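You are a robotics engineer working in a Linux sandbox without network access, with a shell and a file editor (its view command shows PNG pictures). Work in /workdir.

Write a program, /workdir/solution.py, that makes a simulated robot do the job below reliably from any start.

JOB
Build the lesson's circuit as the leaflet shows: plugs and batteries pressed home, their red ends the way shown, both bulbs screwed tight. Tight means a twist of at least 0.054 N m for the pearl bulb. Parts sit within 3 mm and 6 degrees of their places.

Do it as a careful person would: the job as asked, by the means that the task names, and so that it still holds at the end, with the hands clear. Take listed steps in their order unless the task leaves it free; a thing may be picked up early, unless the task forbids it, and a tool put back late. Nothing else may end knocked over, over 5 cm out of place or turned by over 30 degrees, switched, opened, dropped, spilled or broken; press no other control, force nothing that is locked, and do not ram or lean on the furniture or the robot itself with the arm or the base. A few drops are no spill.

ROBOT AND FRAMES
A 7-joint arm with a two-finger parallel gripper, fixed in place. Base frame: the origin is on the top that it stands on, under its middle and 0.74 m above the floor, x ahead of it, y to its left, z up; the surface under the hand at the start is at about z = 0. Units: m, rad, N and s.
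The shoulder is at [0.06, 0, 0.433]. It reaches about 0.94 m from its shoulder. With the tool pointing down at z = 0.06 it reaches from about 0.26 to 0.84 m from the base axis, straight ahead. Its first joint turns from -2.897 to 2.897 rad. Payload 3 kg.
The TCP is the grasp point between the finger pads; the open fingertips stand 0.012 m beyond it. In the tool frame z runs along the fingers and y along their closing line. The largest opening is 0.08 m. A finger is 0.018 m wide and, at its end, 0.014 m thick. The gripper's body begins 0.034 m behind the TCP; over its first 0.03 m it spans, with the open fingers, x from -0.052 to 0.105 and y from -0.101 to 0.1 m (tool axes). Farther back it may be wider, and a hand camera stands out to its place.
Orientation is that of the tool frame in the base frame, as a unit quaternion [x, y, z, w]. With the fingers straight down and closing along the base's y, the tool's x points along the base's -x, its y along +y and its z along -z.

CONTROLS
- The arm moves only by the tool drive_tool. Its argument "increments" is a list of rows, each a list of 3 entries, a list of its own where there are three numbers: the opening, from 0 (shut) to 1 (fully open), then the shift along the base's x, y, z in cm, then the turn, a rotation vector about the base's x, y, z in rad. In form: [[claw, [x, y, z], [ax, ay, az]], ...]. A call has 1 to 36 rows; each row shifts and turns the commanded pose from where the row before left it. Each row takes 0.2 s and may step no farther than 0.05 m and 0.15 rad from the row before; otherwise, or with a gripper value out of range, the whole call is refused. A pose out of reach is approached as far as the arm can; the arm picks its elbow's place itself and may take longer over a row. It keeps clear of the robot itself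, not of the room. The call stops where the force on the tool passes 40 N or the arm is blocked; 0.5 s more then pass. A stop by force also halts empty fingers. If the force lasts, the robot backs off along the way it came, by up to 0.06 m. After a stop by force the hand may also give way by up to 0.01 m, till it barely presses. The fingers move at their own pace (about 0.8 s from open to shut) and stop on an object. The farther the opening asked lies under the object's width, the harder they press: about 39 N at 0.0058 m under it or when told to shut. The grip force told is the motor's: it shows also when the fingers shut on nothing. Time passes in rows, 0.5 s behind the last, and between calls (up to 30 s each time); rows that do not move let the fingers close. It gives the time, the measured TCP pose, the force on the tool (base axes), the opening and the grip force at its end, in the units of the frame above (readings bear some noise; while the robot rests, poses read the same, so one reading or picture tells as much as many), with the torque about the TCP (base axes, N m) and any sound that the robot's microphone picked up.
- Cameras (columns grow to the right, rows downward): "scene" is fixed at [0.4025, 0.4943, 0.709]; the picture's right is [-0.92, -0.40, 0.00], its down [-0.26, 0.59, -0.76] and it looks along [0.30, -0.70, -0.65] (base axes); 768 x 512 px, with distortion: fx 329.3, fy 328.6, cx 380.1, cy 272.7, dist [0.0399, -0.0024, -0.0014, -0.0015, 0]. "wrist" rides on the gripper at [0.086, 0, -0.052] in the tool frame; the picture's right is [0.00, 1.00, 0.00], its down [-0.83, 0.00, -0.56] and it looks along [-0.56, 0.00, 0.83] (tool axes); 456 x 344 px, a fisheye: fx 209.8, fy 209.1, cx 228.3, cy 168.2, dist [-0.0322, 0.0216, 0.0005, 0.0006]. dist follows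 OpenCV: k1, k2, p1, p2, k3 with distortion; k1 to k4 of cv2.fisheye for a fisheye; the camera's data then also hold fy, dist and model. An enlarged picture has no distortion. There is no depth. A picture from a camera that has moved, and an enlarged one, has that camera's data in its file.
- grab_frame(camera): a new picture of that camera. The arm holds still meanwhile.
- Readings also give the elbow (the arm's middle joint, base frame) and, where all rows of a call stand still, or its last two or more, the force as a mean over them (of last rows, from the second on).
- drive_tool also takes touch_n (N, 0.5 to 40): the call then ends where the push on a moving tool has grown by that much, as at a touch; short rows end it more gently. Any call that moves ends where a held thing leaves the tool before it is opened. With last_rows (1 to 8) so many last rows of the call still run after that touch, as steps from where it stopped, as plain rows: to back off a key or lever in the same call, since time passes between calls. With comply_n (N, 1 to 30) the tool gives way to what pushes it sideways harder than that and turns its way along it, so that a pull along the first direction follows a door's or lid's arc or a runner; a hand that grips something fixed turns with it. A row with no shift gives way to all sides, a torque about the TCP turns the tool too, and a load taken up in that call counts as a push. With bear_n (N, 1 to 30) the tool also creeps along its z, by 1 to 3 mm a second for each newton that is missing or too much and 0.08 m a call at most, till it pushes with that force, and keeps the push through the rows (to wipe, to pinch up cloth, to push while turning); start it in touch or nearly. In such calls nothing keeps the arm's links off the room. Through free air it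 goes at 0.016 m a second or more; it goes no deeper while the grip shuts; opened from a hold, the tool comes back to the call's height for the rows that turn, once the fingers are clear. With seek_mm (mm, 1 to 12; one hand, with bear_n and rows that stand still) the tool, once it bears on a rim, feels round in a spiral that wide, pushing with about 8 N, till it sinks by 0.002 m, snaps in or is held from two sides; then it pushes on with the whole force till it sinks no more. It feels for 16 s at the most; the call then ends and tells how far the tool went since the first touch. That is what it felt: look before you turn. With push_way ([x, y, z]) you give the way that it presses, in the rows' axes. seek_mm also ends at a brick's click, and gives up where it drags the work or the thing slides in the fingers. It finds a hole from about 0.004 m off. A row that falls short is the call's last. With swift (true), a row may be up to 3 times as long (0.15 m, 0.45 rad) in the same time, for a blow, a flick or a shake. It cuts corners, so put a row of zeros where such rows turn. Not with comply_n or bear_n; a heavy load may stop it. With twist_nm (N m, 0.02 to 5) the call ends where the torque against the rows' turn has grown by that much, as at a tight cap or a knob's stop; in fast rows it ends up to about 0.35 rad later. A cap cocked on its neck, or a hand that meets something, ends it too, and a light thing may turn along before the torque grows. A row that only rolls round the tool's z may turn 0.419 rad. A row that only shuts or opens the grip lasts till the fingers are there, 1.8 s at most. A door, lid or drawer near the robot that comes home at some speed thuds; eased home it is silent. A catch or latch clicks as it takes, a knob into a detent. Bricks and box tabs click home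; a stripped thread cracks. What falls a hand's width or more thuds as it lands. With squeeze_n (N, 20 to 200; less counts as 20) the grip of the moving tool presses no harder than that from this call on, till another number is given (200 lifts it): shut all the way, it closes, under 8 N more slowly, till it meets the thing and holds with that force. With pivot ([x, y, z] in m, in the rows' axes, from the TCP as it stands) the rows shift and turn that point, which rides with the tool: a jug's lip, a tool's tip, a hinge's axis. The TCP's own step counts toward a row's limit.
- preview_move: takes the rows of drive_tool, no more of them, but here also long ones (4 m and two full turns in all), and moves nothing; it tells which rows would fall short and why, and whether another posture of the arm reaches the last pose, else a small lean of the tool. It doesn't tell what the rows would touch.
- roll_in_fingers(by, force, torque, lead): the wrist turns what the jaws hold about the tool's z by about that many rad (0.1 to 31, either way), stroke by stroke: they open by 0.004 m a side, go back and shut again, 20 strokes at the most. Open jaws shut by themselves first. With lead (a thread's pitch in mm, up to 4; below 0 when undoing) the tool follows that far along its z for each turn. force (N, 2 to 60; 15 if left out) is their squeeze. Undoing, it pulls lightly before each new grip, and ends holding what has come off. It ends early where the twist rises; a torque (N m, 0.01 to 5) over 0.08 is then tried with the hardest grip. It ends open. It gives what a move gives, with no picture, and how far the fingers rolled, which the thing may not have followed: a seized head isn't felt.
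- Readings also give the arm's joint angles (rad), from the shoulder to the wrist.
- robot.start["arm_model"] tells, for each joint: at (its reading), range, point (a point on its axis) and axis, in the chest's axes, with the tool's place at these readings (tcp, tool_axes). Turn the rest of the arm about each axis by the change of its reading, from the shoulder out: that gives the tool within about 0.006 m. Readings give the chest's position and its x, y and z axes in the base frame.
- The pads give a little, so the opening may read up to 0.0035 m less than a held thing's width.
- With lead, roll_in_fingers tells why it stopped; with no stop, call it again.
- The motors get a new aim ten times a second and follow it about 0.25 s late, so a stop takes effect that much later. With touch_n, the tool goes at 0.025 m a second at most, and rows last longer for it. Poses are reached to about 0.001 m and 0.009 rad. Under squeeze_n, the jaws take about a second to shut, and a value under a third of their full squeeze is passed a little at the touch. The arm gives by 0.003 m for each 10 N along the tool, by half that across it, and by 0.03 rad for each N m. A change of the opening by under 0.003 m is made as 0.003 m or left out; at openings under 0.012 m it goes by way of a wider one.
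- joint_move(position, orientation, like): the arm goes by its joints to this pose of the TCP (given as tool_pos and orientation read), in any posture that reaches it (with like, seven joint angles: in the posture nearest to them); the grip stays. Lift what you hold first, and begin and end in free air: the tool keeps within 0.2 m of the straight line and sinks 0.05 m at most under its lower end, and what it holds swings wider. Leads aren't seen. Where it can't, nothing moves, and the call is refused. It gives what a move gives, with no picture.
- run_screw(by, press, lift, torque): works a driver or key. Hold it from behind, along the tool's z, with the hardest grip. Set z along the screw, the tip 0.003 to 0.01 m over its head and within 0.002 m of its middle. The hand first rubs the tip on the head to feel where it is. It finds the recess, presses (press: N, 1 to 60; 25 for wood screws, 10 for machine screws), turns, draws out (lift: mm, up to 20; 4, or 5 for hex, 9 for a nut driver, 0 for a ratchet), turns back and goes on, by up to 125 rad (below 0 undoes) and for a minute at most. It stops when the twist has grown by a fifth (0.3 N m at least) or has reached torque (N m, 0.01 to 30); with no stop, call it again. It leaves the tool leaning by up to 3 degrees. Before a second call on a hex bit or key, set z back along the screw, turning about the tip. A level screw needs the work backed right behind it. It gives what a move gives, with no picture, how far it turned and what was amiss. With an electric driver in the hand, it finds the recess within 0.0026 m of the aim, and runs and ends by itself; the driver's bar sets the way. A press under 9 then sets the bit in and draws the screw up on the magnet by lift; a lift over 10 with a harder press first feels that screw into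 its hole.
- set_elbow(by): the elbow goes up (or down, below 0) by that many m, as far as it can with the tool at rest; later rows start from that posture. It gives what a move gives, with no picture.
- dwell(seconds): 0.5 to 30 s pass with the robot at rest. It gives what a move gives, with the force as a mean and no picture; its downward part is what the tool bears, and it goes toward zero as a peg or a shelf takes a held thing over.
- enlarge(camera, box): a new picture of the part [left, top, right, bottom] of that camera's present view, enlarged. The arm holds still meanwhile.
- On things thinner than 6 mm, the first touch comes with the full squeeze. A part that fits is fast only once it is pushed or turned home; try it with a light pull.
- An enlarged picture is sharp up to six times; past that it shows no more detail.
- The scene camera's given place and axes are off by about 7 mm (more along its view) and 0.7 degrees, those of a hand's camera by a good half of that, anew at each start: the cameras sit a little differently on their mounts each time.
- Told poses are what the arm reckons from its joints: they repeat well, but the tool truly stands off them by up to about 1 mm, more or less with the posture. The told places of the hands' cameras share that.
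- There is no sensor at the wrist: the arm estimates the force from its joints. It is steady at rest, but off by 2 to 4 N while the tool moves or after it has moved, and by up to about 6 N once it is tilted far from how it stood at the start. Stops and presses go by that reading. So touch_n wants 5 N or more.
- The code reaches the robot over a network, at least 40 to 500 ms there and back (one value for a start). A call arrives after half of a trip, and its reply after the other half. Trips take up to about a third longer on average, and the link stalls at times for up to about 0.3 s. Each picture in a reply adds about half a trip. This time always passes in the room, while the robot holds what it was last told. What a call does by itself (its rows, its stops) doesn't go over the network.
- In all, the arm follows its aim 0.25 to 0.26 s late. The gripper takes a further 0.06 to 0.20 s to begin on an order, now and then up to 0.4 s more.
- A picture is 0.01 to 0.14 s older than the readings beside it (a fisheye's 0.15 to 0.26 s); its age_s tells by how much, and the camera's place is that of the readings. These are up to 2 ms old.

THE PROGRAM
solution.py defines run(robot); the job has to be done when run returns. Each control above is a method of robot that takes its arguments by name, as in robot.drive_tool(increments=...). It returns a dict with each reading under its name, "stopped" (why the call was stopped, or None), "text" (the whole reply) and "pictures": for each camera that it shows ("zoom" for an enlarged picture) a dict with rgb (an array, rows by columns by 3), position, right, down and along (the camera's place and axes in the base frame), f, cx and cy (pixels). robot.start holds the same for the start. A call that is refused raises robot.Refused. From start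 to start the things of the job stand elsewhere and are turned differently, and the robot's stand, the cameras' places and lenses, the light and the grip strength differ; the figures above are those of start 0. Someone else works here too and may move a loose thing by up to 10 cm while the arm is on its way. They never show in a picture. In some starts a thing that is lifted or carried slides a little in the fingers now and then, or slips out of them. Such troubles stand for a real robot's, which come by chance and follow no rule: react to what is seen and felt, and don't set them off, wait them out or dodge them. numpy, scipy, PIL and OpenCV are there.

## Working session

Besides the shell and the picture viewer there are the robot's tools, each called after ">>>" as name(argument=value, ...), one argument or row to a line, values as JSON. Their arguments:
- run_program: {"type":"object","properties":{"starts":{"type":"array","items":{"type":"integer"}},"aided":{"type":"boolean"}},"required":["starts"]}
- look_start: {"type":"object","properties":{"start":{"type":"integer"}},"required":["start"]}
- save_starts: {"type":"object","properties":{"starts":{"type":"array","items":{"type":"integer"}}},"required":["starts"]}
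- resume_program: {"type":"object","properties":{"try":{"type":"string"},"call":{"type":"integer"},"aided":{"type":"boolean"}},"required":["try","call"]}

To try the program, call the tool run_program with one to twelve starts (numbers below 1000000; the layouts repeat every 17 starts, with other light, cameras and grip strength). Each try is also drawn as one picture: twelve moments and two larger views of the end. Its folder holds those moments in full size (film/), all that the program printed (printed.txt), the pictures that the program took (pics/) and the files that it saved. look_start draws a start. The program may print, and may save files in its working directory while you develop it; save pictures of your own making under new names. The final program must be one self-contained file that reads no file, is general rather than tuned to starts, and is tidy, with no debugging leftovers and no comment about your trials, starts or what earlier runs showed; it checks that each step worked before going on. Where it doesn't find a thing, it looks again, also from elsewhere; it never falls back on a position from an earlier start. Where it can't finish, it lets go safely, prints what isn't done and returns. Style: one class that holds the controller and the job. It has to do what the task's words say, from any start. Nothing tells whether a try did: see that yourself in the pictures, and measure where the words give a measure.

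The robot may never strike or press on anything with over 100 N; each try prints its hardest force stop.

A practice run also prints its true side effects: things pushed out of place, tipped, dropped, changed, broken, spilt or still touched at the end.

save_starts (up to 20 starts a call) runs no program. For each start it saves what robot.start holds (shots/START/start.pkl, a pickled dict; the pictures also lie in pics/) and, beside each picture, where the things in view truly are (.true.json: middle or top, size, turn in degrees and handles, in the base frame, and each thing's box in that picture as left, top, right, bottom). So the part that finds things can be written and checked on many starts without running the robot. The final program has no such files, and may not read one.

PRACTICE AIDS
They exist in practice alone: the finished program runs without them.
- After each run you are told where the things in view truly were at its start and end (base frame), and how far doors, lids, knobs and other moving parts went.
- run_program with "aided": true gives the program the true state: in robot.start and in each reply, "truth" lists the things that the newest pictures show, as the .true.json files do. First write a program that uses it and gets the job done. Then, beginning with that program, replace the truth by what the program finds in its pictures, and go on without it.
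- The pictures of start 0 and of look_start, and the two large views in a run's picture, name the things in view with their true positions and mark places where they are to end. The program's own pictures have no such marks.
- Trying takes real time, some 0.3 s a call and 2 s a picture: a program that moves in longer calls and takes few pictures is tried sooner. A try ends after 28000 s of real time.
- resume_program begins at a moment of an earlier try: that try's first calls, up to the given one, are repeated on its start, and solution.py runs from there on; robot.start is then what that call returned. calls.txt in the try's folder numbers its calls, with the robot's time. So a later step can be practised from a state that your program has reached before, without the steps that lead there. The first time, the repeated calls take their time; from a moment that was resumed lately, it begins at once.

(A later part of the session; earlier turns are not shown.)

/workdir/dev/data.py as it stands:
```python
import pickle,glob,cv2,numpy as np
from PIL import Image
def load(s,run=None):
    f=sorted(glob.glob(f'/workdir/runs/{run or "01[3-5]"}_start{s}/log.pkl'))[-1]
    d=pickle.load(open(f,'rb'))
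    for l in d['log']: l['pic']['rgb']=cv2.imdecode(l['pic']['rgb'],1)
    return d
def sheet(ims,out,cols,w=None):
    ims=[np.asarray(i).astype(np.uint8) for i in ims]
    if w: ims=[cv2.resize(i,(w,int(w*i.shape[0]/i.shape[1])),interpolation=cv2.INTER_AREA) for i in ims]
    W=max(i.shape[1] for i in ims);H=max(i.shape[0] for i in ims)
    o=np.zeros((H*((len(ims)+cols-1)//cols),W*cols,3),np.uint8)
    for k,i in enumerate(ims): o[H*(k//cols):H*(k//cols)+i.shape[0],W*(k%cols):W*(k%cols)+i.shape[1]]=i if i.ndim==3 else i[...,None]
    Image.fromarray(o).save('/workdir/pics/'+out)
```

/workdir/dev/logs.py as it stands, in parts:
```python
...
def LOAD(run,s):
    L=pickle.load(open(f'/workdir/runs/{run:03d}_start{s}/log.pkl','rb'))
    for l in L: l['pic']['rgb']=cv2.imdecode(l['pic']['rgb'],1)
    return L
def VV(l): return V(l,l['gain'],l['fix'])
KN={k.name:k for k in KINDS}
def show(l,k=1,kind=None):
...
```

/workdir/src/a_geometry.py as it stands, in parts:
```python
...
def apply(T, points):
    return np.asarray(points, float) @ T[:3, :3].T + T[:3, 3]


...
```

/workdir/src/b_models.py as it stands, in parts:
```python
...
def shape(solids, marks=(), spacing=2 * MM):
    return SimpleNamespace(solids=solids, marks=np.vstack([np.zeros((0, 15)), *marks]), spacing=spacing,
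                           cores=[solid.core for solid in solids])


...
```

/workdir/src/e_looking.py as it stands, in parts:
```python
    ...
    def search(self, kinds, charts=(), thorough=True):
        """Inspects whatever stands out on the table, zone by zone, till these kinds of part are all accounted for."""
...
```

```bash
cd /workdir; cat src/f_planning.py
```

```text
    # ------------------------------------------------------------ planning grips

    def spots(self, part, place):
        """Where the part may be set down: at its place, in a rack's free holes, or lying on a free patch."""
        kind, spots = part.kind, []
        goals = ('home', 'entry') if place else ('patch',) if part is self.held else ('rack', 'patch')

        def add(role, board, T, rim, cost, tips=()):
            alike = [T @ turned for turned in kind.alike]
            poses = alike + [moved(each @ spun(X, tip * DEG), 3 * MM * Z) for each in alike for tip in tips]
            spots.append(SimpleNamespace(role=role, board=board, poses=np.array(poses), resting=len(alike), rest=T, rim=rim,
                                         cost=cost, final=role in goals))

        if place and kind is not BULB:
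            add('home', self.panel, self.panel.pose @ place.pose, kind.rim, 0.0)
        if place and kind.entry:
            add('entry', self.panel, moved(self.panel.pose @ place.pose, kind.entry * Z), kind.rim - kind.entry, 2.0)
        others = np.array([other.pose[:2, 3] for other in self.parts if other is not self.held] + [(9, 9)])
        for rack in self.boards[1:]:
            holes = rack.kind.bulb_holes if kind is BULB else rack.kind.cradles if kind is BATTERY else rack.kind.sockets
            for (x, y), yaw in itertools.product(holes, (0, np.pi)[:1 + (len(kind.alike) == 1)]):
                T = rack.pose @ flat(x * MM, y * MM, RACK_TOP + kind.rests[-1][2] * MM, yaw)
                if np.linalg.norm(others - T[:2, 3], axis=1).min() > 0.036:
                    add('rack', rack, T, kind.rim, 1.0)
        axis, angle, height = kind.rests[0]
        lying = Rotation.align_vectors([turn(Y, angle * DEG) @ Z], [axis])[0].as_matrix()
        plug_sides = (0, np.pi) if len(kind.alike) == 1 else (0,)
        for point, yaw, side in itertools.product(self.free_patches(), np.arange(8) * np.pi / 4, plug_sides):
            T = pose(point + (height + 1) * MM * Z, turn(Z, yaw) @ lying) @ spun(X, side)
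            add('patch', None, T, 0.0, 2.0, (-20, 20) if len(kind.alike) < 3 else ())
        return spots

    def free_patches(self):
        """A few points on the table or a rack with much room round them."""
        x, y = np.meshgrid(np.arange(-0.45, 0.46, 0.015), np.arange(-0.21, 0.13, 0.015))
        points = apply(self.panel.pose, np.column_stack([x.ravel(), y.ravel(), 0 * x.ravel()]))
        rim = 0.035 * np.array([X, -X, Y, -Y])
        heights = ground(points[:, None] + rim, self.boards)
        points[:, 2] = heights[:, 0]
        frames, halves = self.room()
        gaps = point_gaps(points + 0.012 * Z, frames, halves)
        gaps[frames[:, 2, 3] + halves[:, 2] < points[:, 2:] + MM] = 1
        scores = np.minimum(gaps.min(1), 0.08) - 0.2 * np.abs(np.hypot(*points[:, :2].T) - 0.5) + points[:, 2]
        scores[(np.ptp(heights, axis=1) > 0) | (points[:, 2] > RACK_TOP) | (gaps.min(1) < 0.035)] = -np.inf
        patches = []
        while len(patches) < 4 and np.isfinite(scores.max()):
            patches.append(points[scores.argmax()])
            scores[np.linalg.norm(points - patches[-1], axis=1) < 0.12] = -np.inf
        return patches

    def tightness(self, tools, opening, room, leniency=0.0):
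        """A cost for each tool pose that grows as the hand comes close to something; infinite where it would touch."""
        near = point_gaps(tools[:, :3, 3].mean(0), *room) < 0.22
        gaps = box_gaps(tools, fingers(opening) + HAND_BODY, (room[0][near], room[1][near]), 0.015)
        tips, rest = gaps[:, :2].min(1) + leniency - 0.5 * MM, gaps[:, 2:].min(1) + leniency - 2 * MM
        least = np.minimum(tips, rest)
        costs = 2 * np.exp(-tips / (1.5 * MM)) + 3 * np.exp(-rest / (3 * MM)) + 4 * (least < 0)
        return np.where(least > -MM, costs, np.inf)

    def misgivings(self, tools):
        """A cost for each tool pose that is like those tried since the last part got home."""
        return sum(4 * np.exp(-10 * (((tools - T) * [1, 1, 1, 20]) ** 2).sum((-2, -1))) for T in self.attempts)

    def way_up(self, tool, width, room, load=(), may_slide=False):
        """A clear way between a tool pose and free air: its cost, the shifts down and up, and the posture at its top.

        A load that lies under an edge is slid out from there first.
        """
        def clear(shifts, boxes, needed):
            return box_gaps([moved(tool, shift) for shift in shifts], boxes, room).min() > needed

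        def postures_along(shifts):
            path = [lowest]
            for shift in shifts:
                joints = nearest_posture(moved(tool, shift), path[-1])
                if joints is None or np.abs(joints - path[-1]).max() > 0.45:
                    return None
                path.append(joints)
            return np.array(path) if arm_gaps(np.array(path), room).min() > ARM_GAP else None

        lowest, cost = self.best_posture(tool, room, ARM_GAP)
        hand, outward = HAND_BODY + fingers(width + 2 * PLAY), unit((tool[:3, 3] - SHOULDER) * [1, 1, 0])
        rise = max(HOVER - tool[2, 3] - LIFT, 0.01)
        slides = [0 * Z] + [reach * turn(Z, k * np.pi / 6) @ X for reach in (0.02, 0.035) for k in range(12) if may_slide]
        for slant in () if lowest is None else (Z, Z + 0.7 * outward, Z - 0.4 * outward, Z + 1.5 * outward):
            shifts = np.array([LIFT * Z / 2] + [LIFT * Z + rise * slant * share for share in (0, 0.3, 0.65, 1)])
            path = postures_along(shifts) if clear(shifts[1:], hand, 2 * MM) else None
            for slide in () if path is None else slides:
                level = [3 * MM * Z + slide * share for share in (0.3, 0.65, 1)]
                if load and not clear(shifts[1:] + slide, load, 2 * MM):
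                    continue
                if slide.any() and not (clear([*level, *shifts + slide], hand, MM) and clear([level[-1], shifts[0] + slide], load, 0)):
                    continue
                cost += max(strain(path).max() - strain(lowest), 0) + np.linalg.norm(slant - Z) + 2 * slide.any()
                up = [level[0] * Z, level[-1]] if slide.any() else []
                return SimpleNamespace(cost=cost, joints=path[-1], down=shifts[[-1, 1]], up=[*up, *shifts[[1, -1]] + slide])
        return SimpleNamespace(cost=np.inf)

    def cheapest_chain(self, part, spots, families):
        """The best chain of grips from the first spot to a final one: its cost and its links, or None.

        Every grip at every spot starts with a hopeful cost. Those on the best chain are then checked, first for the hand
        and then for the arm, until the best chain holds only checked ones.
        """
        room = self.room(part)
        tools = np.concatenate([family.tools for family in families])
        widths = np.concatenate([np.full(len(family.tools), family.width) for family in families])
        for spot in spots:
            tilt = np.arccos(np.clip(-spot.poses[:, 2, :3] @ tools[:, :3, 2].T, -1, 1)) / DEG
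            spot.costs = np.where(tilt < 62, (tilt / (22 if spot.role == 'home' else 44)) ** 2, np.inf) + USUAL_STRAIN
            spot.costs += np.concatenate([family.costs for family in families]) / 2
            spot.costs += self.misgivings(spot.poses[:, None] @ tools)
            spot.screened, spot.ways = False, {}
        if spots[0].role == 'hand':
            spots[0].costs = np.where(np.arange(len(tools)) == 0, 0, np.inf)[None]
            spots[0].screened, spots[0].ways = True, {(0, 0): None}
        final = np.array([spot.final for spot in spots])
        put = np.array([spot.costs.min(0) + spot.cost for spot in spots])
        take = np.array([spot.costs[:spot.resting].min(0) for spot in spots])
        while True:
            rest = np.where(final, 0, np.inf)
            for _ in range(4):
                onward = (put + rest[:, None]).min(0)
                rest = np.where(final, 0, (take + onward).min(1))
            if not np.isfinite(rest[0]):
                return None
            chain, here = [], 0
            while not final[here]:
                grip = np.argmin(take[here] + onward)
                there = np.argmin(put[:, grip] + rest)
                chain += [(here, spots[here].costs[:spots[here].resting, grip].argmin(), grip),
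                          (there, spots[there].costs[:, grip].argmin(), grip)]
                here = there
            doubtful = [(spots[n].screened, n, k, grip) for n, k, grip in chain if (k, grip) not in spots[n].ways]
            if not doubtful:
                return rest[0], [SimpleNamespace(spot=spots[n], pose=spots[n].poses[k], tool=spots[n].poses[k] @ tools[grip],
                                                 width=widths[grip], way=spots[n].ways[k, grip]) for n, k, grip in chain]
            screened, n, k, grip = min(doubtful, key=lambda entry: entry[0])
            spot = spots[n]
            if screened:
                load = placed(inverse(tools[grip]), part.kind.boxes)
                spot.ways[k, grip] = self.way_up(spot.poses[k] @ tools[grip], widths[grip], room, load, spot.role == 'start')
                spot.costs[k, grip] += max(spot.ways[k, grip].cost - USUAL_STRAIN, 0)
            else:
                for width in set(widths):
                    rows, columns = np.nonzero(np.isfinite(spot.costs) & (widths == width))
                    if len(rows):
                        spot.costs[rows, columns] += self.tightness(spot.poses[rows] @ tools[columns], width + 2 * PLAY, room)
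                spot.screened = True
            put[n], take[n] = spot.costs.min(0) + spot.cost, spot.costs[:spot.resting].min(0)

    def start_spot(self, part, role):
        poses = np.array([part.pose @ turned for turned in part.kind.alike])
        return SimpleNamespace(role=role, poses=poses, resting=len(poses), cost=np.inf, final=False)

    def plan(self, part, place):
        """How to take the part, from where it lies or from the fingers, to its place; with no place, to a free spot."""
        if part is self.held:
            grip = SimpleNamespace(width=self.gap, tools=inverse(self.in_hand)[None], costs=np.zeros(1))
            return self.cheapest_chain(part, [self.start_spot(part, 'hand')] + self.spots(part, place), [grip] + part.kind.grips)
        return self.cheapest_chain(part, [self.start_spot(part, 'start')] + self.spots(part, place), part.kind.grips)

    def plan_fastening(self, part):
        """The best way to bring the hand onto a part that stands at its place."""
        room, family = self.room(part), part.kind.fastening
        turns = part.kind.alike[:18:2] if part.kind is BULB else [np.eye(4)]
        tools = part.pose @ np.array([turned @ tool for turned in turns for tool in family.tools])
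        costs = self.tightness(tools, family.width + 2 * PLAY, room) + np.tile(family.costs, len(turns)) + self.misgivings(tools)
        ways = [(self.way_up(tools[k], family.width, room), k) for k in np.nonzero(np.isfinite(costs))[0]]
        way, k = min(ways, key=lambda option: option[0].cost + costs[option[1]], default=(None, None))
        if way is None or not np.isfinite(way.cost):
            raise Setback(f'the hand cannot get at the {part.kind.name}')
        return SimpleNamespace(tool=tools[k], width=family.width, way=way)

    def plan_push(self, frame, length, room):
        """A way for the shut fingers to push along the frame's x from its origin, or None."""
        tools, push = frame @ PUSHES.tools, length * frame[:3, 0]
        costs = np.max([self.tightness(pose(share * push) @ tools, 0, room) for share in np.linspace(0, 1, 7)], 0)
        costs += PUSHES.costs + self.misgivings(tools)
        for k in np.argsort(costs)[:min(np.isfinite(costs).sum(), 4)]:
            down, up = self.way_up(tools[k], 0, room), self.way_up(moved(tools[k], push), 0, room)
            if np.isfinite(down.cost + up.cost):
                return SimpleNamespace(cost=costs[k], tool=tools[k], push=push, way=down, way_out=up)
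        return None

    def plan_shove(self, part):
        """A push that slides a part along the ground to where it can be gripped, or None."""
        room, start, moves = self.room(part), part.pose, []
        level = ground(start[:3, 3], self.boards)
        corners = np.vstack([solid.points for solid in part.kind.shape.solids]) @ start[:3, :3].T
        for heading in np.arange(0, 360, 5) * DEG:
            frame = flat(*start[:2, 3], level, heading)
            slid = [moved(start, length * frame[:3, 0] + 3 * MM * Z) for length in np.linspace(0.01, SHOVE, 6)]
            if box_gaps(slid, part.kind.boxes, room).min() > -MM and ground(slid[-1][:3, 3], self.boards) == level:
                moves.append(self.plan_push(frame @ pose((corners @ frame[:3, 0]).min() * X), SHOVE, room))
        for move in sorted(filter(None, moves), key=lambda move: move.cost):
            part.pose = moved(start, move.push)
            helps = self.plan(part, None)
            part.pose = start
            if helps:
                return move
        return None

    def plan_slide(self):
        """A push that slides the panel back a little if a socket is too close to the trunk for the hand, else None.

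        The fingers push a battery holder on that socket's side, which also turns the panel the right way.
        """
        sockets = apply(self.panel.pose, np.c_[SOCKETS, np.zeros(len(SOCKETS))] * MM)
        distances = np.hypot(*(sockets - SHOULDER)[:, :2].T)
        side, room = np.sign(SOCKETS[distances.argmin()][0]), self.room(self.panel)
        post = flat(side * 53 * MM, 77 * MM, PANEL_TOP, np.pi / 2)
        for length in np.arange(min(ELBOW_ROOM - distances.min(), 0.04), 0.008, -0.004):
            slid = self.panel.pose @ post @ flat(length, 0, 6 * MM, side * length * PANEL_SWERVE) @ inverse(post)
            if box_gaps([slid], PANEL.boxes[:1], room).min() > 2 * MM:
                return self.plan_push(self.panel.pose @ post, length + 4 * MM, room)
        return None
```

```bash
cd /workdir; cat src/g_handling.py src/h_job.py; cat stage/trace.py dev/state.py dev/logs.py
```

```text
    # ------------------------------------------------------------ handling parts

    def lower(self, height):
        """Down to the height unless the hand meets something first; how far above it the hand then is."""
        self.shift((height - self.tool[2, 3]) * Z, step=0.004, touch_n=7)
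        return self.tool[2, 3] - height

    def reach(self, part, link):
        """Brings the open fingers to just above a part; the tool's pose at the part."""
        self.attempts.append(link.tool)
        self.withdraw()
        self.set_opening(FULL_OPENING)
        self.travel(link.way.joints)
        own = inverse(part.pose) @ link.tool
        self.confirm(part)
        tool = part.pose @ own
        self.claw = (link.width + 2 * PLAY) / FULL_OPENING
        self.way_out = [moved(tool, shift) for shift in link.way.down[::-1]]
        self.settle([moved(tool, shift) for shift in (*link.way.down, 0.018 * Z)])
        return tool

    def grasp(self, part, link):
        """Closes the fingers on a part; the tool's pose at the part."""
        tool = self.reach(part, link)
        if self.lower(tool[2, 3]) > 2 * MM:
            self.lose(part, part.pose[:3, 3], 'did not let the fingers past')
        self.set_opening(0, squeeze_n=part.kind.squeeze)
        if not min(link.width - 4 * MM, 0.014) < self.gap < link.width + 3 * MM:
            self.set_opening(link.width + 2 * PLAY)
            self.lose(part, part.pose[:3, 3], 'was not caught')
        return tool

    def pick(self, part, link):
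        tool = self.grasp(part, link)
        self.held, self.in_hand, self.fumbles = part, inverse(self.tool) @ part.pose, 0
        self.in_hand[1, 3] = (inverse(tool) @ part.pose)[1, 3]
        self.way_out = [moved(tool, shift) for shift in link.way.up]
        self.withdraw()
        self.sight_held()

    def release(self):
        """Lets go of the part where it is now."""
        self.held.pose, self.held = self.tool @ self.in_hand, None
        self.set_opening(self.gap + 2 * PLAY)

    def lay_down(self, height):
        """Lowers the held part onto what is under it and lets go."""
        part = self.held
        self.lower(height)
        self.release()
        self.follow(part, part.pose[:3, 3])

    def shove(self, move, force):
        """Makes a planned push with the shut fingers, with no more than about that force; how far they went."""
        self.attempts.append(move.tool)
        self.withdraw()
        self.set_opening(0)
        self.descend(move.tool, move.way)
        if self.lower(move.tool[2, 3]) < 2 * MM:
            self.shift(move.push, step=0.004, touch_n=force)
            self.shift(-3 * MM * unit(move.push))
            self.way_out = [moved(self.aim, shift) for shift in move.way_out.up]
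        return self.tool[:3, 3] - move.tool[:3, 3]

    def put(self, link, place):
        """Carries the held part to the planned spot and sets it down there."""
        part, spot = self.held, link.spot
        self.attempts.append(link.tool)
        self.descend(link.tool, link.way)
        if spot.role == 'patch':
            return self.lay_down(link.tool[2, 3] - 2 * MM)
        own = inverse(spot.board.pose) @ link.pose
        self.heard = ''
        tool = self.insert(spot, own)
        if spot.role == 'home':
            self.push_home(tool[2, 3])
        self.way_out[0] = moved(self.aim, LIFT * Z)
        self.release()
        height, part.pose = part.pose[2, 3], spot.board.pose @ own
        if spot.role != 'rack':
            part.place, part.done = place, part.kind is not BULB and 'snap' in self.heard
            part.pose = moved(self.panel.pose @ place.pose, 0 * Z if part.done else (height - part.kind.home) * Z)
        self.withdraw()

    def insert(self, spot, own):
        """Lines the held part up with its holes by sight, and lowers it in or feels for them; the tool's pose at the spot."""
        part = self.held
        for _ in range(2):
            self.sight_held()
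            tool = self.sight_board(spot.board, (spot.board.pose @ own)[:3, 3]) @ own @ inverse(self.in_hand)
            if not np.isfinite(self.tightness(tool[None], self.gap + 2 * PLAY, self.room(), 1.5 * MM)[0]):
                raise Setback(f'the {part.kind.name} has shifted in the fingers')
            self.way_out[0] = moved(tool, LIFT * Z)
            self.settle([moved(tool, (spot.rim + 4 * MM) * Z)])
            entered = tool[2, 3] + (spot.rim - 8 * MM if spot.role == 'home' else 0)
            if self.lower(entered) > 3.2 * MM:
                self.drive([self.aim] * 2, bear_n=8, seek_mm=5, push_way=[0, 0, -1])
                self.aim = self.tool
            if self.tool[2, 3] < entered + 3.2 * MM:
                return tool
            self.drive([moved(self.aim, 8 * MM * Z), self.way_out[0]])
        raise Setback(f'the {part.kind.name} does not go into its holes')

    def push_home(self, height):
        """Pushes down step by step till the part snaps in, then takes the load off.

        Under load the arm gives way sideways, which would cock the part and jam it; each step makes up for that.
        """
        line = self.tool[:3, 3]
        while 'snap' not in self.heard and self.load < 29 and self.aim[2, 3] > height - 9 * MM:
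            if not self.shift((line - self.tool[:3, 3]) * [1, 1, 0] - 2 * MM * Z):
                break
        self.drive([moved(self.tool, 0.5 * MM * Z)])

    def press(self, part):
        """Presses a part that stands at its place home, with both fingertips on its top."""
        tool = self.reach(part, self.plan_fastening(part))
        height = tool[2, 3] - part.pose[2, 3] + part.kind.home
        self.heard = ''
        self.lower(tool[2, 3] + MM)
        self.push_home(height)
        part.done = 'snap' in self.heard or self.tool[2, 3] < height + MM
        if not part.done:
            self.lose(part, part.pose[:3, 3], 'did not snap in')
        part.pose = self.panel.pose @ part.place.pose
        self.withdraw()

    def screw(self, part):
        """Turns a bulb that stands in its socket till the twist stops it at once."""
        self.grasp(part, self.plan_fastening(part))
        for _ in range(5):
            reply = self.call('roll_in_fingers', by=20, force=20, torque=TIGHT, lead=1.8)
            part.done = 'twist' in str(reply['stopped']) and abs(reply['fingers rolled']) < 0.3
            if part.done:
                break
        self.aim, self.claw = self.tool, self.gap / FULL_OPENING
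        self.way_out = [pose(T[:3, 3], self.tool[:3, :3]) for T in self.way_out]
        if not part.done:
            self.lose(part, part.pose[:3, 3], 'did not get tight')
        part.pose = self.panel.pose @ part.place.pose
        self.withdraw()
    # ------------------------------------------------------------ the job

    def occupant(self, place):
        return next((part for part in self.parts if part.place is place), None)

    def open_places(self):
        return [place for place in self.places if not any(part.place is place and part.done for part in self.parts)]

    def loose(self, kind):
        return [part for part in self.parts if part.kind is kind and not part.place]

    def give_room(self):
        """Makes sure that the hand can get at all the sockets."""
        move = self.plan_slide()
        if move:
            self.shove(move, 25)
            self.refind(self.panel)
            self.calibrate()

    def put_down(self, place):
        """Makes the next move with the held part, planned for how it is held; after two mishaps it is laid down."""
        self.fumbles += 1
        plan = (self.fumbles < 3 and self.plan(self.held, place)) or (self.fumbles < 5 and self.plan(self.held, None))
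        if plan:
            self.put(plan[1][1], place)
        else:
            self.unload()

    def unload(self):
        """Lays the held part down on a free patch, however it hangs in the fingers."""
        for point, yaw in itertools.product(self.free_patches(), np.arange(8) * np.pi / 4):
            tool = pose(point + 0.02 * Z, turn(Z, yaw) @ DOWNWARD)
            way = self.way_up(tool, self.gap, self.room())
            if np.isfinite(way.cost):
                self.descend(tool, way)
                return self.lay_down(point[2] + 0.01)
        raise Setback(f'there is nowhere to put the {self.held.kind.name}')

    def advance(self, places):
        """Does the next thing toward filling the open places of one step: the leftmost that can be done."""
        if self.held:
            return self.put_down(next((place for place in places if place.kind is self.held.kind), None))
        self.look_again(places)
        for part in filter(None, map(self.occupant, places)):
            return self.screw(part) if part.kind is BULB else self.press(part)
        for place in places:
            plans = [(plan, part) for part in self.loose(place.kind) for plan in [self.plan(part, place)] if plan]
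            if plans:
                (_, chain), part = min(plans, key=lambda option: option[0][0] + 10 * (option[1].conviction < SURE))
                self.pick(part, chain[0])
                return self.put_down(place)
        self.make_way([part for place in places for part in self.loose(place.kind)])

    def make_way(self, stuck):
        """Takes away a neighbour of a part that cannot be gripped, or pushes the part clear, or has a fresh look at it."""
        for part in stuck:
            def distance(other):
                return np.linalg.norm(other.pose[:3, 3] - part.pose[:3, 3])
            for other in sorted(self.parts, key=distance):
                plan = other is not part and not other.place and distance(other) < 0.12 and self.plan(other, None)
                if plan:
                    self.pick(other, plan[1][0])
                    return self.put(plan[1][1], None)
            move = part.conviction > SURE and self.plan_shove(part)
            if move:
                return self.follow(part, part.pose[:3, 3] + self.shove(move, 10))
        if stuck:
            self.clutter = []
            self.lose(stuck[0], stuck[0].pose[:3, 3], 'cannot be gripped')
        self.patience -= PATIENCE // 3
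        raise Setback('a part was not found')

    def check_circuit(self):
        """Looks the finished circuit over, closely where there is doubt; what is not at home is open again."""
        def at_home(part):
            return part and part.pose[2, 3] < part.kind.home + 2 * MM

        middle = apply(self.panel.pose, PANEL_TOP * Z)
        views = [self.view_from(middle, 0.16, 0.27, 25)]
        views.append(self.view_from(middle, 0.16, 0.27, 25, views))
        for place in self.places:
            if not at_home(self.standing_at(place, views)):
                point = (self.panel.pose @ place.pose)[:3, 3]
                if not at_home(self.standing_at(place, self.close_views(point))):
                    self.lose(self.occupant(place), point, 'is not at home')

    def assemble(self):
        """Works through the leaflet's steps in their order, and takes up again whatever goes wrong."""
        for _ in range(150):
            places = self.open_places()
            try:
                if not self.surveyed:
                    self.survey()
                    self.give_room()
                elif places:
                    self.advance([place for place in places if place.step == places[0].step])
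                else:
                    return self.check_circuit()
            except Setback as setback:
                self.patience -= 1
                if self.patience <= 0:
                    raise
                print(f'Trying again: {setback}.')
            if len(self.open_places()) < len(places):
                self.attempts = []
        raise Setback('the work makes no headway')

    def let_go(self):
        """Sets down what is in the fingers, at the worst right where the hand is, and takes the hand up."""
        with suppress(Setback):
            if self.held:
                self.unload()
        with suppress(Setback):
            if self.held:
                self.way_out = [self.tool]
                self.lower(0.01)
                self.release()
        with suppress(Setback):
            self.withdraw()

    def build(self):
        try:
            self.assemble()
        except Setback as setback:
            print(f'Giving up: {setback}.')
        finally:
            self.let_go()
        for place in self.open_places():
            print(f'Not done: the {place.kind.name} of step {place.step + 1}.')


def run(robot):
    CircuitBuilder(robot).build()


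# ======== practice tracing
import pickle, time, traceback
np.set_printoptions(precision=1, suppress=True, linewidth=200)
LOG = []
STOP_AFTER = None
_fit = fit
LAST = {}


def fit(model, T, views, *a, **k):
    found = _fit(model, T, views, *a, **k)
    LAST.update(model=model, start=T, found=found)
    return found


_likeliest, LEADS_SEEN = likeliest, []


def likeliest(*a):
    LEADS_SEEN.append(_likeliest(*a))
    return LEADS_SEEN[-1]


def tl(T):
    return '%s%d' % ('^' if T[2, 0] > 0 else 'v', np.degrees(np.arccos(min(1, -T[2, 2]))))


class Traced(CircuitBuilder):
    calls = peak = 0
    clock = 0
    seen, fresh, recent = {}, [], None

    def say(self, *a):
        print('[%d %.0fs]' % (self.calls, self.clock), *a)

    def call(self, control, **arguments):
        self.calls += 1
        try:
            reply = super().call(control, **arguments)
        except Setback as e:
            self.say('   refused', e)
            raise
        self.clock = reply.get('clock', self.clock)
        self.last = reply
        self.peak = max(self.peak, self.load)
        if control == 'enlarge':
            pic = dict(reply['pictures']['zoom'])
            pic['rgb'] = cv2.imencode('.jpg', pic['rgb'], [cv2.IMWRITE_JPEG_QUALITY, 97])[1]
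            import sys
            self.watch(reply.get('truth'))
            LOG.append(dict(n=self.calls, pic=pic, tool=self.tool, gap=self.gap, gain=self.gain, fix=self.fix, by=sys._getframe(2).f_code.co_name,
                            held=self.held and self.held.kind.name, in_hand=self.in_hand, truth=reply.get('truth'),
                            boards=[b.pose for b in self.boards], clutter=list(self.clutter), leaflet=self.leaflet, parts=[(p.kind.name, p.pose.copy()) for p in self.parts if p is not self.held]))
        elif control == 'roll_in_fingers' or reply.get('stopped') or reply.get('heard') or 'short' in reply.get('text', ''):
            self.say('     ', control, 'z %.1f' % (self.tool[2, 3] * 1000), 'F', np.array(reply['force']), 'gap %.1f' % (self.gap * 1000), str(reply.get('stopped'))[:70], np.array(reply.get('the tool went since the first touch', [])) * 1000, reply['text'][reply['text'].find('short') - 60:][:250] if 'short' in reply['text'] else '', reply.get('heard') or '', reply.get('fingers rolled', ''))
        return reply

    def result(self, name):
        T = LAST['found'][0]
        LOG[-1]['fit'] = T
        self.say('  ', name, 'agree %.2f n %d' % (agreement(LAST['found']), len(LAST['found'][1])), 'moved', difference(T, LAST['start']) * 1000)

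    def inspect(self, point):
        part = super().inspect(point)
        self.say('inspect', apply(inverse(self.panel.pose), point)[:2] * 1000, [(p.kind.name, (p.pose[:3, 3] * 1000).round(1).tolist(), p.pose[2, :3].round(2).tolist(), round(float(p.conviction), 1)) for p in [part] if p], 'lead %.2f' % max([s for s, q in LEADS_SEEN[-30:] if q is point] + [0]))
        return part

    def chart(self, zone, view):
        self.say('chart', apply(inverse(self.panel.pose), zone[:3, 3])[:2] * 1000)
        return super().chart(zone, view)

    def standing_at(self, place, views):
        part = super().standing_at(place, views)
        self.say('   standing', place.kind.name, part and '%.1f' % ((part.pose[2, 3] - part.kind.home) * 1000), 'agree %.2f' % agreement(LAST['found']))
        return part

    def refind(self, board):
        r = super().refind(board)
        self.say('   refind', r, 'agree %.2f' % agreement(LAST['found']))
        return r

    def watch(self, truth):
        for t in truth or ():
            c = np.array(t['centre'])
            if t['name'] in self.seen and np.linalg.norm(c - self.tool[:3, 3]) > 0.04 and min(np.linalg.norm(c - o) for o in self.seen[t['name']]) > 0.004:
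                if not (self.recent and self.recent in t['name'] and any(np.linalg.norm(c - p.pose[:3, 3]) < 0.014 for p in self.parts)):
                    self.say('!! truth', t['name'], t['centre'], 'tilt', t['tilt'], 'yaw', t['yaw'])
            self.fresh.append((t['name'], c))
        for n, c in self.fresh:
            self.seen.setdefault(n, []).append(c)
        self.fresh = []
        self.recent = self.held.kind.name if self.held else self.recent

    def confirm(self, part):
        try:
            super().confirm(part)
        finally:
            self.result('confirm')

    def sight_held(self):
        before = self.in_hand
        super().sight_held()
        LOG[-1]['fit'] = self.tool @ self.in_hand
        self.say('   held agree %.2f' % agreement(LAST['found']), 'gap %.1f' % (self.gap * 1000), 'change', difference(self.in_hand, before) * 1000)

    def sight_board(self, board, point):
        try:
            return super().sight_board(board, point)
        finally:
            self.result('board')

    def pick(self, part, link):
        self.say('PICK', part.kind.name, 'w%.0f' % (link.width * 1000), tl(link.tool), 'at', link.tool[:3, 3] * 1000, 'arm %.1f' % link.way.cost, 'slide' if len(link.way.up) > 2 else '')
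        super().pick(part, link)

    def put(self, link, place):
        self.say('PUT', link.spot.role, tl(link.tool), 'at', link.tool[:3, 3] * 1000, 'arm %.1f' % link.way.cost)
        super().put(link, place)

    def lower(self, height):
        left = super().lower(height)
        self.say('   lower left %.1f' % (left * 1000), 'F', np.array(self.last['force']))
        return left

    def push_home(self, height):
        n = self.calls
        self.peak = 0
        super().push_home(height)
        self.say('   push', 'snap' in self.heard, 'steps', self.calls - n - 1, 'peak %.0f' % self.peak, 'above home %.1f' % ((self.tool[2, 3] - height) * 1000))

    def press(self, part):
        self.say('PRESS', part.kind.name)
        super().press(part)

    def shove(self, move, force):
        self.say('SHOVE', tl(move.tool), move.tool[:3, 3] * 1000, move.push * 1000)
        went = super().shove(move, force)
        self.say('   went', went * 1000)
        return went

    def plan_fastening(self, part):
        link = super().plan_fastening(part)
        self.say('   fastening', tl(link.tool), 'arm %.1f' % link.way.cost)
        return link

    def screw(self, part):
        self.say('SCREW')
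        super().screw(part)


def run(robot):
    b = Traced(robot)
    b.watch(robot.start.get('truth'))
    import builtins
    lines = []
    b.say = lambda *a: lines.append(' '.join(['[%d %.0fs]' % (b.calls, b.clock), *map(str, a)]))
    globals()['print'] = lambda *a: (lines.append(' '.join(map(str, a))), builtins.print(*a))
    try:
        b.build()
    except Exception:
        print(traceback.format_exc()[-1200:])
    pickle.dump(LOG, open('log.pkl', 'wb'))
    print('END calls', b.calls, 'pics', len(LOG), 'clock %.0f' % b.clock, 'cpu %.0f' % time.process_time(), 'open', len(b.open_places()))
    open('trace.txt', 'w').write('\n'.join(lines) + '\n')
import sys,pickle,time,os
from types import SimpleNamespace
src=''.join(open('/workdir/src/'+f).read()+'\n' for f in sorted(os.listdir('/workdir/src')) if f.endswith('.py'))
exec(src)
np.set_printoptions(precision=2,suppress=True,linewidth=170)
KN={k.name:k for k in KINDS}
def state(run,s,n):
    L=pickle.load(open(f'/workdir/runs/{run:03d}_start{s}/log.pkl','rb'))
    l=min(L,key=lambda l:abs(l['n']-n))
    b=CircuitBuilder(SimpleNamespace(start=pickle.load(open(f'/workdir/shots/{s%17}/start.pkl','rb'))))
    b.boards=[SimpleNamespace(kind=k,pose=o) for k,o in zip([PANEL]+RACKS,l['boards'])];b.panel=b.boards[0];b.leaflet=l['leaflet'];b.bench=L[12]['boards'][0]
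    b.clutter=l.get('clutter',[])
    for name,T in l['parts']:
        p=new_part(KN[name],T,5)
        for pl in b.places:
            if pl.kind is p.kind and np.linalg.norm((b.panel.pose@pl.pose)[:3,3]-T[:3,3])<.012: p.place=pl;p.done=True
        b.parts.append(p)
    return b
def tilt(l): 
    T=l.tool; return '%s%d'%('^' if T[2,0]>0 else 'v',np.degrees(np.arccos(min(1,-T[2,2]))))
def say(plan):
    if not plan: return 'None'
    cost,ch=plan
    return f"{cost:.1f} "+' '.join((f'w{l.width*1000:.0f}' if i%2==0 else l.spot.role[:2])+tilt(l) for i,l in enumerate(ch))
def plans(b,name):
    for pl in b.open_places():
        if pl.kind.name==name:
            for p in b.loose(pl.kind): print(name,p.pose[:3,3]*1000,'->',(b.panel.pose@pl.pose)[:2,3]*1000,say(b.plan(p,pl)),'| free:',say(b.plan(p,None)))
from lib import *
import sys
def LOAD(run,s):
    L=pickle.load(open(f'/workdir/runs/{run:03d}_start{s}/log.pkl','rb'))
    for l in L: l['pic']['rgb']=cv2.imdecode(l['pic']['rgb'],1)
    return L
def VV(l): return V(l,l['gain'],l['fix'])
KN={k.name:k for k in KINDS}
def show(l,k=1,kind=None):
    v=VV(l); im=cv2.resize(np.clip(v.image*255,0,255).astype(np.uint8),None,fx=k,fy=k,interpolation=cv2.INTER_CUBIC)
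    if 'fit' in l:
        T=l['fit']
        if l['by']=='sight_held': m=KN[l['held']].shape
        elif l['by']=='sight_board':
            i=np.argmin([np.linalg.norm(b[:3,3]-T[:3,3]) for b in l['boards']]); m=PANEL.shape if i==0 else RACKS[i-1].shape
        else: m=KN[min(l['parts'],key=lambda p:np.linalg.norm(p[1][:3,3]-T[:3,3]))[0]].shape
        im=draw(v,m,T,k=k,im=im)
    cv2.putText(im,'%d %s'%(l['n'],l['by']),(5,22),0,0.7,(255,0,255),2)
    return im
if __name__=='__main__':
    L=LOAD(int(sys.argv[1]),int(sys.argv[2])); ns=[int(a) for a in sys.argv[3:]]
    ls=[min(L,key=lambda l:abs(l['n']-n)) for n in ns]
    sheet([show(l) for l in ls],'a.png',min(len(ls),3),520 if len(ls)>2 else None)
```

```bash
cd /workdir/dev; ls; cat lib.py | head -60; python - <<'E'
import pickle
L=pickle.load(open('/workdir/runs/024_start2/log.pkl','rb'))
l=[l for l in L if l['by']=='sight_held'][3]
print(l['held'],l['n'])
for t in l['truth']: print(t)
E
nproc; ls /workdir/runs | tail -40
```

```text
base.py
cal.pkl
cal0.py
conf.pkl
data.py
exp.py
fits.pkl
handview.py
ident.pkl
kin.py
lib.py
logs.py
names.py
parts.pkl
plansim.py
reachrows.pkl
sheet.py
state.py
t1.py
t10.py
t11.py
t12.py
t13.py
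t2.py
t20.py
t21.py
t22.py
t23.py
t24.py
t3.py
t30.py
t31.py
t32.py
t33.py
t34.py
t35.py
t36.py
t37.py
t38.py
t39.py
t4.py
t40.py
t41.py
t42.py
t43.py
t44.py
t5.py
t6.py
t7.py
t8.py
t9.py
tops.py
vis.py
from data import *
import time
exec(''.join(open('/workdir/src/'+f).read()+'\n' for f in ('a_geometry.py','b_models.py','c_vision.py')))
np.set_printoptions(precision=2,suppress=True,linewidth=170)
def V(l,gain=1/255,fix=np.eye(4)): return as_view(l['pic'],gain,fix,placed(l['tool'],HAND_BODY+fingers(l['gap'])))
def tags(d,t): return [l for l in d['log'] if l['tag']==t]
def draw(view,model,T,blinds=(),k=2,im=None):
    if im is None: im=cv2.resize(np.clip(view.image*255,0,255).astype(np.uint8),None,fx=k,fy=k,interpolation=cv2.INTER_CUBIC)
    p,n,_=outline(model,T,view.eye[:3,3],view.blinds+list(blinds))
    for a,b in zip((project(view,p)+.5)*k-.5,(project(view,p+n*.0007)+.5)*k-.5):
        if np.abs(a).max()<5000: cv2.line(im,tuple((a*16).astype(int)),tuple((b*16).astype(int)),(0,255,255),1,cv2.LINE_AA,4)
    return im
CAL=pickle.load(open('/workdir/dev/cal.pkl','rb'))
def KIND(t): return [k for k in KINDS if k.name in t['name']][0]
def pairs(s):
    d=load(s);g,f=CAL[s][:2];L=tags(d,'part');out={}
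    for l in L: out.setdefault(tuple(l['thing']['centre']),[]).append(l)
    return [(ls[0]['thing'],ls[0]['point'],[V(l,g,f) for l in ls]) for ls in out.values() if len(ls)==2]
fuse 241
{'name': 'circuit panel', 'centre': [0.293, 0.258, 0.021], 'size': [0.32, 0.24, 0.042], 'yaw': -91.0, 'tilt': 0, 'foot_top_z': [0.0, 0.042]}
{'name': 'push switch plug', 'centre': [0.382, 0.365, 0.034], 'size': [0.054, 0.022, 0.044], 'yaw': -91.0, 'tilt': 0, 'foot_top_z': [0.012, 0.056]}
{'name': 'fuse plug', 'centre': [0.377, 0.147, 0.066], 'size': [0.054, 0.022, 0.035], 'yaw': 89.0, 'tilt': 0, 'foot_top_z': [0.049, 0.084]}
{'name': 'link plug', 'centre': [0.193, 0.69, 0.011], 'size': [0.054, 0.022, 0.035], 'yaw': -22.0, 'tilt': 90, 'foot_top_z': [0.0, 0.022]}
{'name': 'white lamp plug', 'centre': [0.148, -0.164, 0.011], 'size': [0.054, 0.022, 0.045], 'yaw': 147.0, 'tilt': 90, 'foot_top_z': [0.0, 0.022]}
{'name': 'yellow lamp plug', 'centre': [0.173, 0.006, 0.03], 'size': [0.054, 0.022, 0.045], 'yaw': -90.0, 'tilt': 0, 'foot_top_z': [0.007, 0.052]}
{'name': 'resistor plug', 'centre': [0.074, 0.577, 0.011], 'size': [0.054, 0.022, 0.035], 'yaw': -55.0, 'tilt': 90, 'foot_top_z': [0.0, 0.022]}
{'name': 'diode plug', 'centre': [0.236, 0.494, 0.03], 'size': [0.054, 0.022, 0.046], 'yaw': -90.0, 'tilt': 0, 'foot_top_z': [0.007, 0.053]}
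{'name': 'link plug', 'centre': [0.294, 0.68, 0.011], 'size': [0.054, 0.022, 0.035], 'yaw': -52.0, 'tilt': 90, 'foot_top_z': [0.0, 0.022]}
{'name': 'resistor plug', 'centre': [0.379, 0.68, 0.011], 'size': [0.054, 0.022, 0.035], 'yaw': 24.0, 'tilt': 90, 'foot_top_z': [0.0, 0.022]}
{'name': 'buzzer plug', 'centre': [0.236, 0.006, 0.028], 'size': [0.054, 0.022, 0.042], 'yaw': -90.0, 'tilt': 0, 'foot_top_z': [0.007, 0.049]}
{'name': 'link plug', 'centre': [0.363, 0.586, 0.025], 'size': [0.054, 0.022, 0.035], 'yaw': -90.0, 'tilt': 0, 'foot_top_z': [0.007, 0.042]}
{'name': 'pearl bulb', 'centre': [0.235, -0.155, 0.007], 'size': [0.017, 0.017, 0.028], 'yaw': -80.0, 'tilt': 79, 'foot_top_z': [-0.007, 0.021]}
{'name': 'pearl bulb', 'centre': [0.309, -0.151, 0.007], 'size': [0.017, 0.017, 0.028], 'yaw': 91.0, 'tilt': 79, 'foot_top_z': [-0.006, 0.02]}
{'name': 'battery', 'centre': [0.3, -0.086, 0.029], 'size': [0.05, 0.014, 0.014], 'yaw': -90.0, 'tilt': 0, 'foot_top_z': [0.022, 0.037]}
{'name': 'battery', 'centre': [0.363, -0.04, 0.029], 'size': [0.05, 0.014, 0.014], 'yaw': -90.0, 'tilt': 0, 'foot_top_z': [0.022, 0.037]}
2
014_start2
014_start3
014_start4
014_start5
014_start6
014_start7
014_start8
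015_start14
015_start15
015_start16
016_start0
016_start1
017_start0
017_start1
017_start10
017_start11
017_start2
017_start3
017_start4
017_start5
017_start6
017_start7
017_start8
017_start9
018_start2
019_start2
020_start10
021_start10
022_start6
023_start10
024_start10
024_start12
024_start13
024_start14
024_start15
024_start16
024_start2
024_start6
024_start8
024_start9
```

```bash
cd /workdir/runs; grep -h "held agree" 024_start*/trace.txt | awk '{print}' | python3 -c "
import sys,re
import numpy as np
rows=[]
for l in sys.stdin:
    m=re.search(r'agree ([\d.]+) gap ([\d.]+) change \[(.*)\]',l)
    rows.append([float(m[1]),float(m[2])]+[float(x) for x in m[3].split()])
R=np.array(rows)
print(len(R))
np.set_printoptions(precision=1,suppress=True,linewidth=200)
print(np.percentile(np.abs(R),[10,50,75,90,95,99],axis=0))
big=R[(np.abs(R[:,6])>30)|(np.abs(R[:,2])>2)|(np.abs(R[:,4])>2)]
np.set_printoptions(precision=2)
print(len(big));print(big)
"
```

```text
426
[[  0.7  14.6   0.1   0.1   0.1   0.2   0.6   0.2]
 [  0.8  53.2   0.3   0.3   0.3   1.2   5.5   1.4]
 [  0.9  53.3   0.7   0.5   0.5   2.3  11.3   2.4]
 [  0.9  53.4   1.3   0.8   0.9   3.6  30.5   3.8]
 [  0.9  53.5   1.5   0.9   1.3   4.5  42.    5. ]
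 [  1.   54.    2.1   1.3   3.6   6.3 113.2   9.1]]
54
[[   0.9    53.     -0.4    -0.1     0.1     0.5    42.1    -3.6 ]
 [   0.83   53.     -0.6     0.5     0.7    -1.3   -58.6     3.9 ]
 [   0.72   53.      0.8     0.      0.3     1.3    31.1     0.5 ]
 [   0.89   53.     -0.4     0.4     0.4    -1.1    38.8     3.2 ]
 [   0.98   53.     -1.4    -0.5    -0.1     0.3   -32.2    -2.1 ]
 [   0.81   12.5     1.7     0.4    -0.7     1.6    32.9     3.6 ]
 [   0.76   53.3     2.2    -0.1    -1.1    -3.1   -73.     -2.7 ]
 [   0.83   53.5    -1.3    -0.2     0.9    -8.3    43.9    13.4 ]
 [   0.63   52.8     1.9     0.1     1.8    -4.5   120.5    -0.3 ]
 [   0.9    52.8    -1.5    -0.1     1.7    -0.2  -127.9    -0.1 ]
 [   0.85   53.3     0.1    -0.4     0.4    -2.9    38.2    -8.2 ]
 [   0.84   53.3    -1.7    -0.4     1.7    -1.2   -86.7     0.7 ]
 [   0.63   53.3    -2.      0.2     0.5    -1.2   -63.6     1.9 ]
 [   0.84   53.3    -1.7     0.2    -1.3     1.7  -325.2     2.1 ]
 [   0.77   53.1    -1.4     1.      3.2     0.8    27.7    -1.5 ]
 [   0.93   53.3    -1.1     0.2    -0.1     0.8   -33.2    -0.4 ]
 [   0.89   53.3     3.2     0.5     1.9    -2.4    99.1     2.4 ]
 [   0.79   12.8     1.3     0.3    -1.1     2.5    30.4    -1.6 ]
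 [   0.88   53.4    -2.2    -0.7     1.8    -3.7   -70.2    -3.1 ]
 [   0.87   21.3     1.     -0.6     2.7    -2.7    -2.6    -0.2 ]
 [   0.86   53.4    -2.1    -0.1     0.4    -0.3   -54.5    -0.3 ]
 [   0.53   18.9    -1.1     0.1     9.6    -0.2     1.5     1.5 ]
 [   0.53   53.2    -0.1     1.      3.7    -3.5    -9.4    -5.1 ]
 [   0.9    53.5     1.3    -0.1     1.7     1.1    41.6    -1.7 ]
 [   0.74   53.2    -0.5     0.4     4.     -3.3    -5.5     4.7 ]
 [   0.78   12.7     1.4     0.1    -0.5     0.4    34.4     2.5 ]
 [   0.77   12.7     1.2    -0.1    -0.8    -0.8    32.8     0.4 ]
 [   0.62   53.2    -0.3    -0.3     0.1    -1.9   -95.2     1.  ]
 [   0.61   53.2    -1.9     0.3    -0.1    -2.     39.6     0.7 ]
 [   0.8    53.2    -1.7     0.5     0.4    -0.6   -50.9     8.1 ]
 [   0.86   53.2    -0.5     0.4     1.3    -5.7    50.1     0.1 ]
 [   0.71   53.2     0.1    -0.     -0.5    -0.    -31.9    -0.9 ]
 [   0.76   53.     -0.9     1.2     3.2    -1.1    20.7    -2.7 ]
 [   0.82   53.2    -1.4    -0.4     0.6     1.5   -96.5    -0.6 ]
 [   0.79   53.2     2.3    -0.4    -0.6     0.1   116.9     1.4 ]
 [   0.85   53.3    -1.8    -0.4     1.     -3.6   -65.5     2.8 ]
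 [   0.77   53.3    -0.7     0.      2.3    -1.1   118.7    -1.6 ]
 [   0.86   53.3    -1.3    -0.6     1.      0.4    36.6     5.6 ]
 [   0.8    53.1    -0.2    -0.1     2.9     1.4    -2.     -0.3 ]
 [   0.95   53.3    -2.     -0.3     0.2    -4.2   -44.6     1.6 ]
 [   0.77   13.      1.5    -0.3    -1.2    -0.1    31.5     0.7 ]
 [   0.45   52.9     0.1    -0.8     8.3    -1.1    27.3     0.3 ]
 [   0.69   19.1    -1.      0.8     0.6     6.3    40.1     8.9 ]
 [   0.91   53.3     1.      0.6     2.1    -0.1    -3.6     0.7 ]
 [   0.77   12.8     0.4     0.3    -0.7    -0.1    30.7     5.6 ]
 [   0.8    49.8    -1.     -0.1     0.7     0.7   -32.6    -1.  ]
 [   0.78   12.8     1.3    -0.1     0.2    -0.     31.4     2.8 ]
 [   0.76   53.2    -0.6     0.7     1.4    -6.8   102.1    -0.7 ]
 [   0.92   53.2    -1.3     0.3     5.6    -1.      2.1    -1.6 ]
 [   0.9    53.2    -0.5     0.1     0.2     0.7    32.6    -1.2 ]
 [   0.69   53.2    -0.2     0.1     1.6    -2.1    51.9     1.7 ]
 [   0.82   53.2    -0.4    -0.3     2.4     3.8   -40.6    -3.2 ]
 [   0.83   12.5     1.     -0.5    -0.6     1.2    32.2    -4.6 ]
 [   0.79   12.9     0.6    -0.4    -0.8     1.2    31.     -1.4 ]]
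```

```bash
cd /workdir/dev; cat > t45.py <<'E'
from logs import *
import glob
def centre(kind,T):
    P=np.vstack([s.points for s in kind.shape.solids]); return apply(T,(P.min(0)+P.max(0))/2)
def truth_of(l,kind,T):
    c=centre(kind,T); ts=[t for t in l['truth'] if kind.name in t['name']]
    if not ts: return None
    t=min(ts,key=lambda t:np.linalg.norm(np.array(t['centre'])-c))
    return t if np.linalg.norm(np.array(t['centre'])-c)<.03 else None
def tiltof(T): return np.degrees(np.arccos(np.clip(T[2,2],-1,1)))
def seqs():
    out=[]
    for d in sorted(glob.glob('/workdir/runs/017_*')+glob.glob('/workdir/runs/024_*')):
        run,s=int(d.split('/')[-1][:3]),int(d.split('start')[-1])
        L=LOAD(run,s); cur=None; last=None
        for l in L:
            if l['by']=='confirm': cur=None
            if l['by']=='sight_held':
                if cur is None: cur=[]; out.append(cur)
                l['run']=(run,s); cur.append(l)
    return out
if __name__=='__main__':
    S=seqs(); pickle.dump(S,open('held.pkl','wb')); print(len(S),sum(map(len,S)))
    for q in S:
        kind=KN[q[0]['held']]
        if kind.name in('bulb','battery'): continue
        row=[];bad=False
        for l in q:
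            t=truth_of(l,kind,l['fit'])
            if not t: row.append('none');continue
            pr=l['tool']@l['in_hand']
            e=tiltof(l['fit'])-t['tilt']; bad|=abs(e)>2.5
            row.append('%d: true %d prior %.1f fit %.1f dc %.1f'%(l['n'],t['tilt'],tiltof(pr),tiltof(l['fit']),np.linalg.norm(centre(kind,l['fit'])-t['centre'])*1000))
        if bad:
            ih=q[0]['in_hand']; print(q[0]['run'],kind.name,'pins in tool',(-ih[:3,2]).round(2),' | '.join(row))
E
OMP_NUM_THREADS=1 python t45.py
```

```text
492 906
(17, 0) resistor pins in tool [0.71 0.   0.71] 381: true 90 prior 89.9 fit 90.2 dc 0.4 | 388: true 0 prior 0.2 fit 5.0 dc 4.0 | 395: true 5 prior 0.3 fit 0.6 dc 3.4 | 417: true 6 prior 0.3 fit 5.9 dc 1.2
(17, 1) resistor pins in tool [0.64 0.   0.76] 553: true 90 prior 90.0 fit 92.7 dc 1.7 | 559: true 3 prior 0.4 fit 0.5 dc 2.2
(17, 10) fuse pins in tool [0.64 0.   0.77] 486: true 90 prior 90.0 fit 88.6 dc 1.7 | 494: true 1 prior 0.2 fit 3.9 dc 1.0
(17, 11) link pins in tool [-0.  0.  1.] 312: true 0 prior 0.1 fit 3.5 dc 0.8 | 320: true 4 prior 0.0 fit 3.7 dc 2.0
(17, 11) resistor pins in tool [-0.42 -0.   -0.91] 606: true 180 prior 180.0 fit 176.7 dc 2.5
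(17, 11) link pins in tool [-0.71  0.    0.71] 760: true 90 prior 89.8 fit 92.8 dc 2.7 | 769: true 6 prior 0.3 fit 6.2 dc 1.9
(17, 2) link pins in tool [-0. -0.  1.] 555: true 0 prior 0.1 fit 3.5 dc 0.5 | 562: true 4 prior 0.3 fit 4.3 dc 2.2
(17, 2) white lamp pins in tool [-0.76  0.    0.64] 610: true 90 prior 89.9 fit 90.0 dc 1.2 | 619: true 4 prior 0.1 fit 1.2 dc 1.1
(17, 5) resistor pins in tool [0.71 0.   0.71] 386: true 90 prior 90.0 fit 89.7 dc 1.3 | 392: true 1 prior 0.2 fit 5.1 dc 3.1 | 400: true 6 prior 0.4 fit 3.6 dc 0.5
(17, 5) link pins in tool [-0.71  0.    0.71] 710: true 90 prior 90.0 fit 93.1 dc 3.2 | 718: true 3 prior 0.1 fit 0.3 dc 3.4 | 725: true 3 prior 0.2 fit 0.2 dc 3.6 | 748: true 3 prior 0.2 fit 3.0 dc 1.5
(17, 6) link pins in tool [-0.71 -0.    0.71] 822: true 90 prior 90.0 fit 92.7 dc 2.9 | 831: true 3 prior 0.3 fit 0.3 dc 3.3 | 838: true 3 prior 0.3 fit 0.3 dc 3.3
(24, 10) fuse pins in tool [-0.77 -0.    0.64] 342: true 90 prior 89.9 fit 87.5 dc 1.2 | 349: true 3 prior 0.1 fit 3.4 dc 1.5
(24, 12) white lamp pins in tool [-0.09 -0.    1.  ] 451: true 0 prior 0.1 fit 0.2 dc 0.7 | 456: true 1 prior 0.2 fit 4.0 dc 2.0 | 464: true 3 prior 0.2 fit 2.4 dc 1.1
(24, 13) fuse pins in tool [ 0. -0.  1.] 268: true 0 prior 0.2 fit 0.2 dc 1.2 | 273: true 1 prior 0.1 fit 6.9 dc 2.6 | 280: true 7 prior 0.2 fit 7.2 dc 0.9
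(24, 13) white lamp pins in tool [-0.77 -0.01  0.64] 373: true 90 prior 89.9 fit 87.7 dc 0.8 | 379: true 6 prior 0.2 fit 4.8 dc 0.9 | 387: true 9 prior 0.4 fit 3.8 dc 2.0 | 397: true 19 prior 0.2 fit 18.7 dc 0.6
(24, 14) link pins in tool [-0.71 -0.    0.71] 638: true 90 prior 90.0 fit 93.1 dc 3.2 | 644: true 3 prior 0.3 fit 0.5 dc 2.7
(24, 2) white lamp pins in tool [ 0.57 -0.    0.82] 346: true 90 prior 90.0 fit 89.8 dc 1.4 | 352: true 0 prior 0.2 fit 5.3 dc 0.6 | 359: true 5 prior 0.1 fit 1.4 dc 2.1 | 371: true 6 prior 0.1 fit 2.3 dc 4.5 | 378: true 3 prior 0.0 fit 1.5 dc 5.0
(24, 2) yellow lamp pins in tool [0.57 0.   0.82] 461: true 0 prior 0.4 fit 2.6 dc 1.8 | 468: true 3 prior 0.4 fit 2.1 dc 2.0
(24, 2) resistor pins in tool [ 0.71 -0.    0.71] 518: true 90 prior 89.7 fit 89.9 dc 1.9 | 525: true 0 prior 0.2 fit 5.5 dc 2.7 | 532: true 7 prior 0.4 fit 7.1 dc 1.0
(24, 6) fuse pins in tool [ 0.57 -0.    0.82] 235: true 87 prior 90.0 fit 86.3 dc 1.1 | 241: true 0 prior 0.3 fit 6.7 dc 1.7
(24, 6) link pins in tool [-0.71 -0.    0.71] 702: true 90 prior 90.0 fit 92.5 dc 2.6 | 710: true 3 prior 0.0 fit 0.4 dc 2.6
(24, 9) fuse pins in tool [ 0.65 -0.01  0.76] 270: true 90 prior 90.3 fit 88.7 dc 1.1 | 278: true 2 prior 0.0 fit 5.9 dc 1.7
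```

```bash
cd /workdir/dev; cat > t46.py <<'E'
from logs import *
S=pickle.load(open('held.pkl','rb'))
want=[((17,0),388),((24,13),273),((24,2),352),((17,5),710),((17,5),718),((17,11),312)]
ims=[]
for q in S:
    for l in q:
        if (l['run'],l['n']) in want:
            v=VV(l); im=cv2.resize(np.clip(v.image*255,0,255).astype(np.uint8),None,fx=1,fy=1)
            print(im.shape)
            ims.append(show(l))
sheet(ims,'a.png',3,520)
E
python t46.py
```

```text
(456, 456, 3)
(456, 456, 3)
(456, 456, 3)
(456, 456, 3)
(456, 456, 3)
(456, 456, 3)
```

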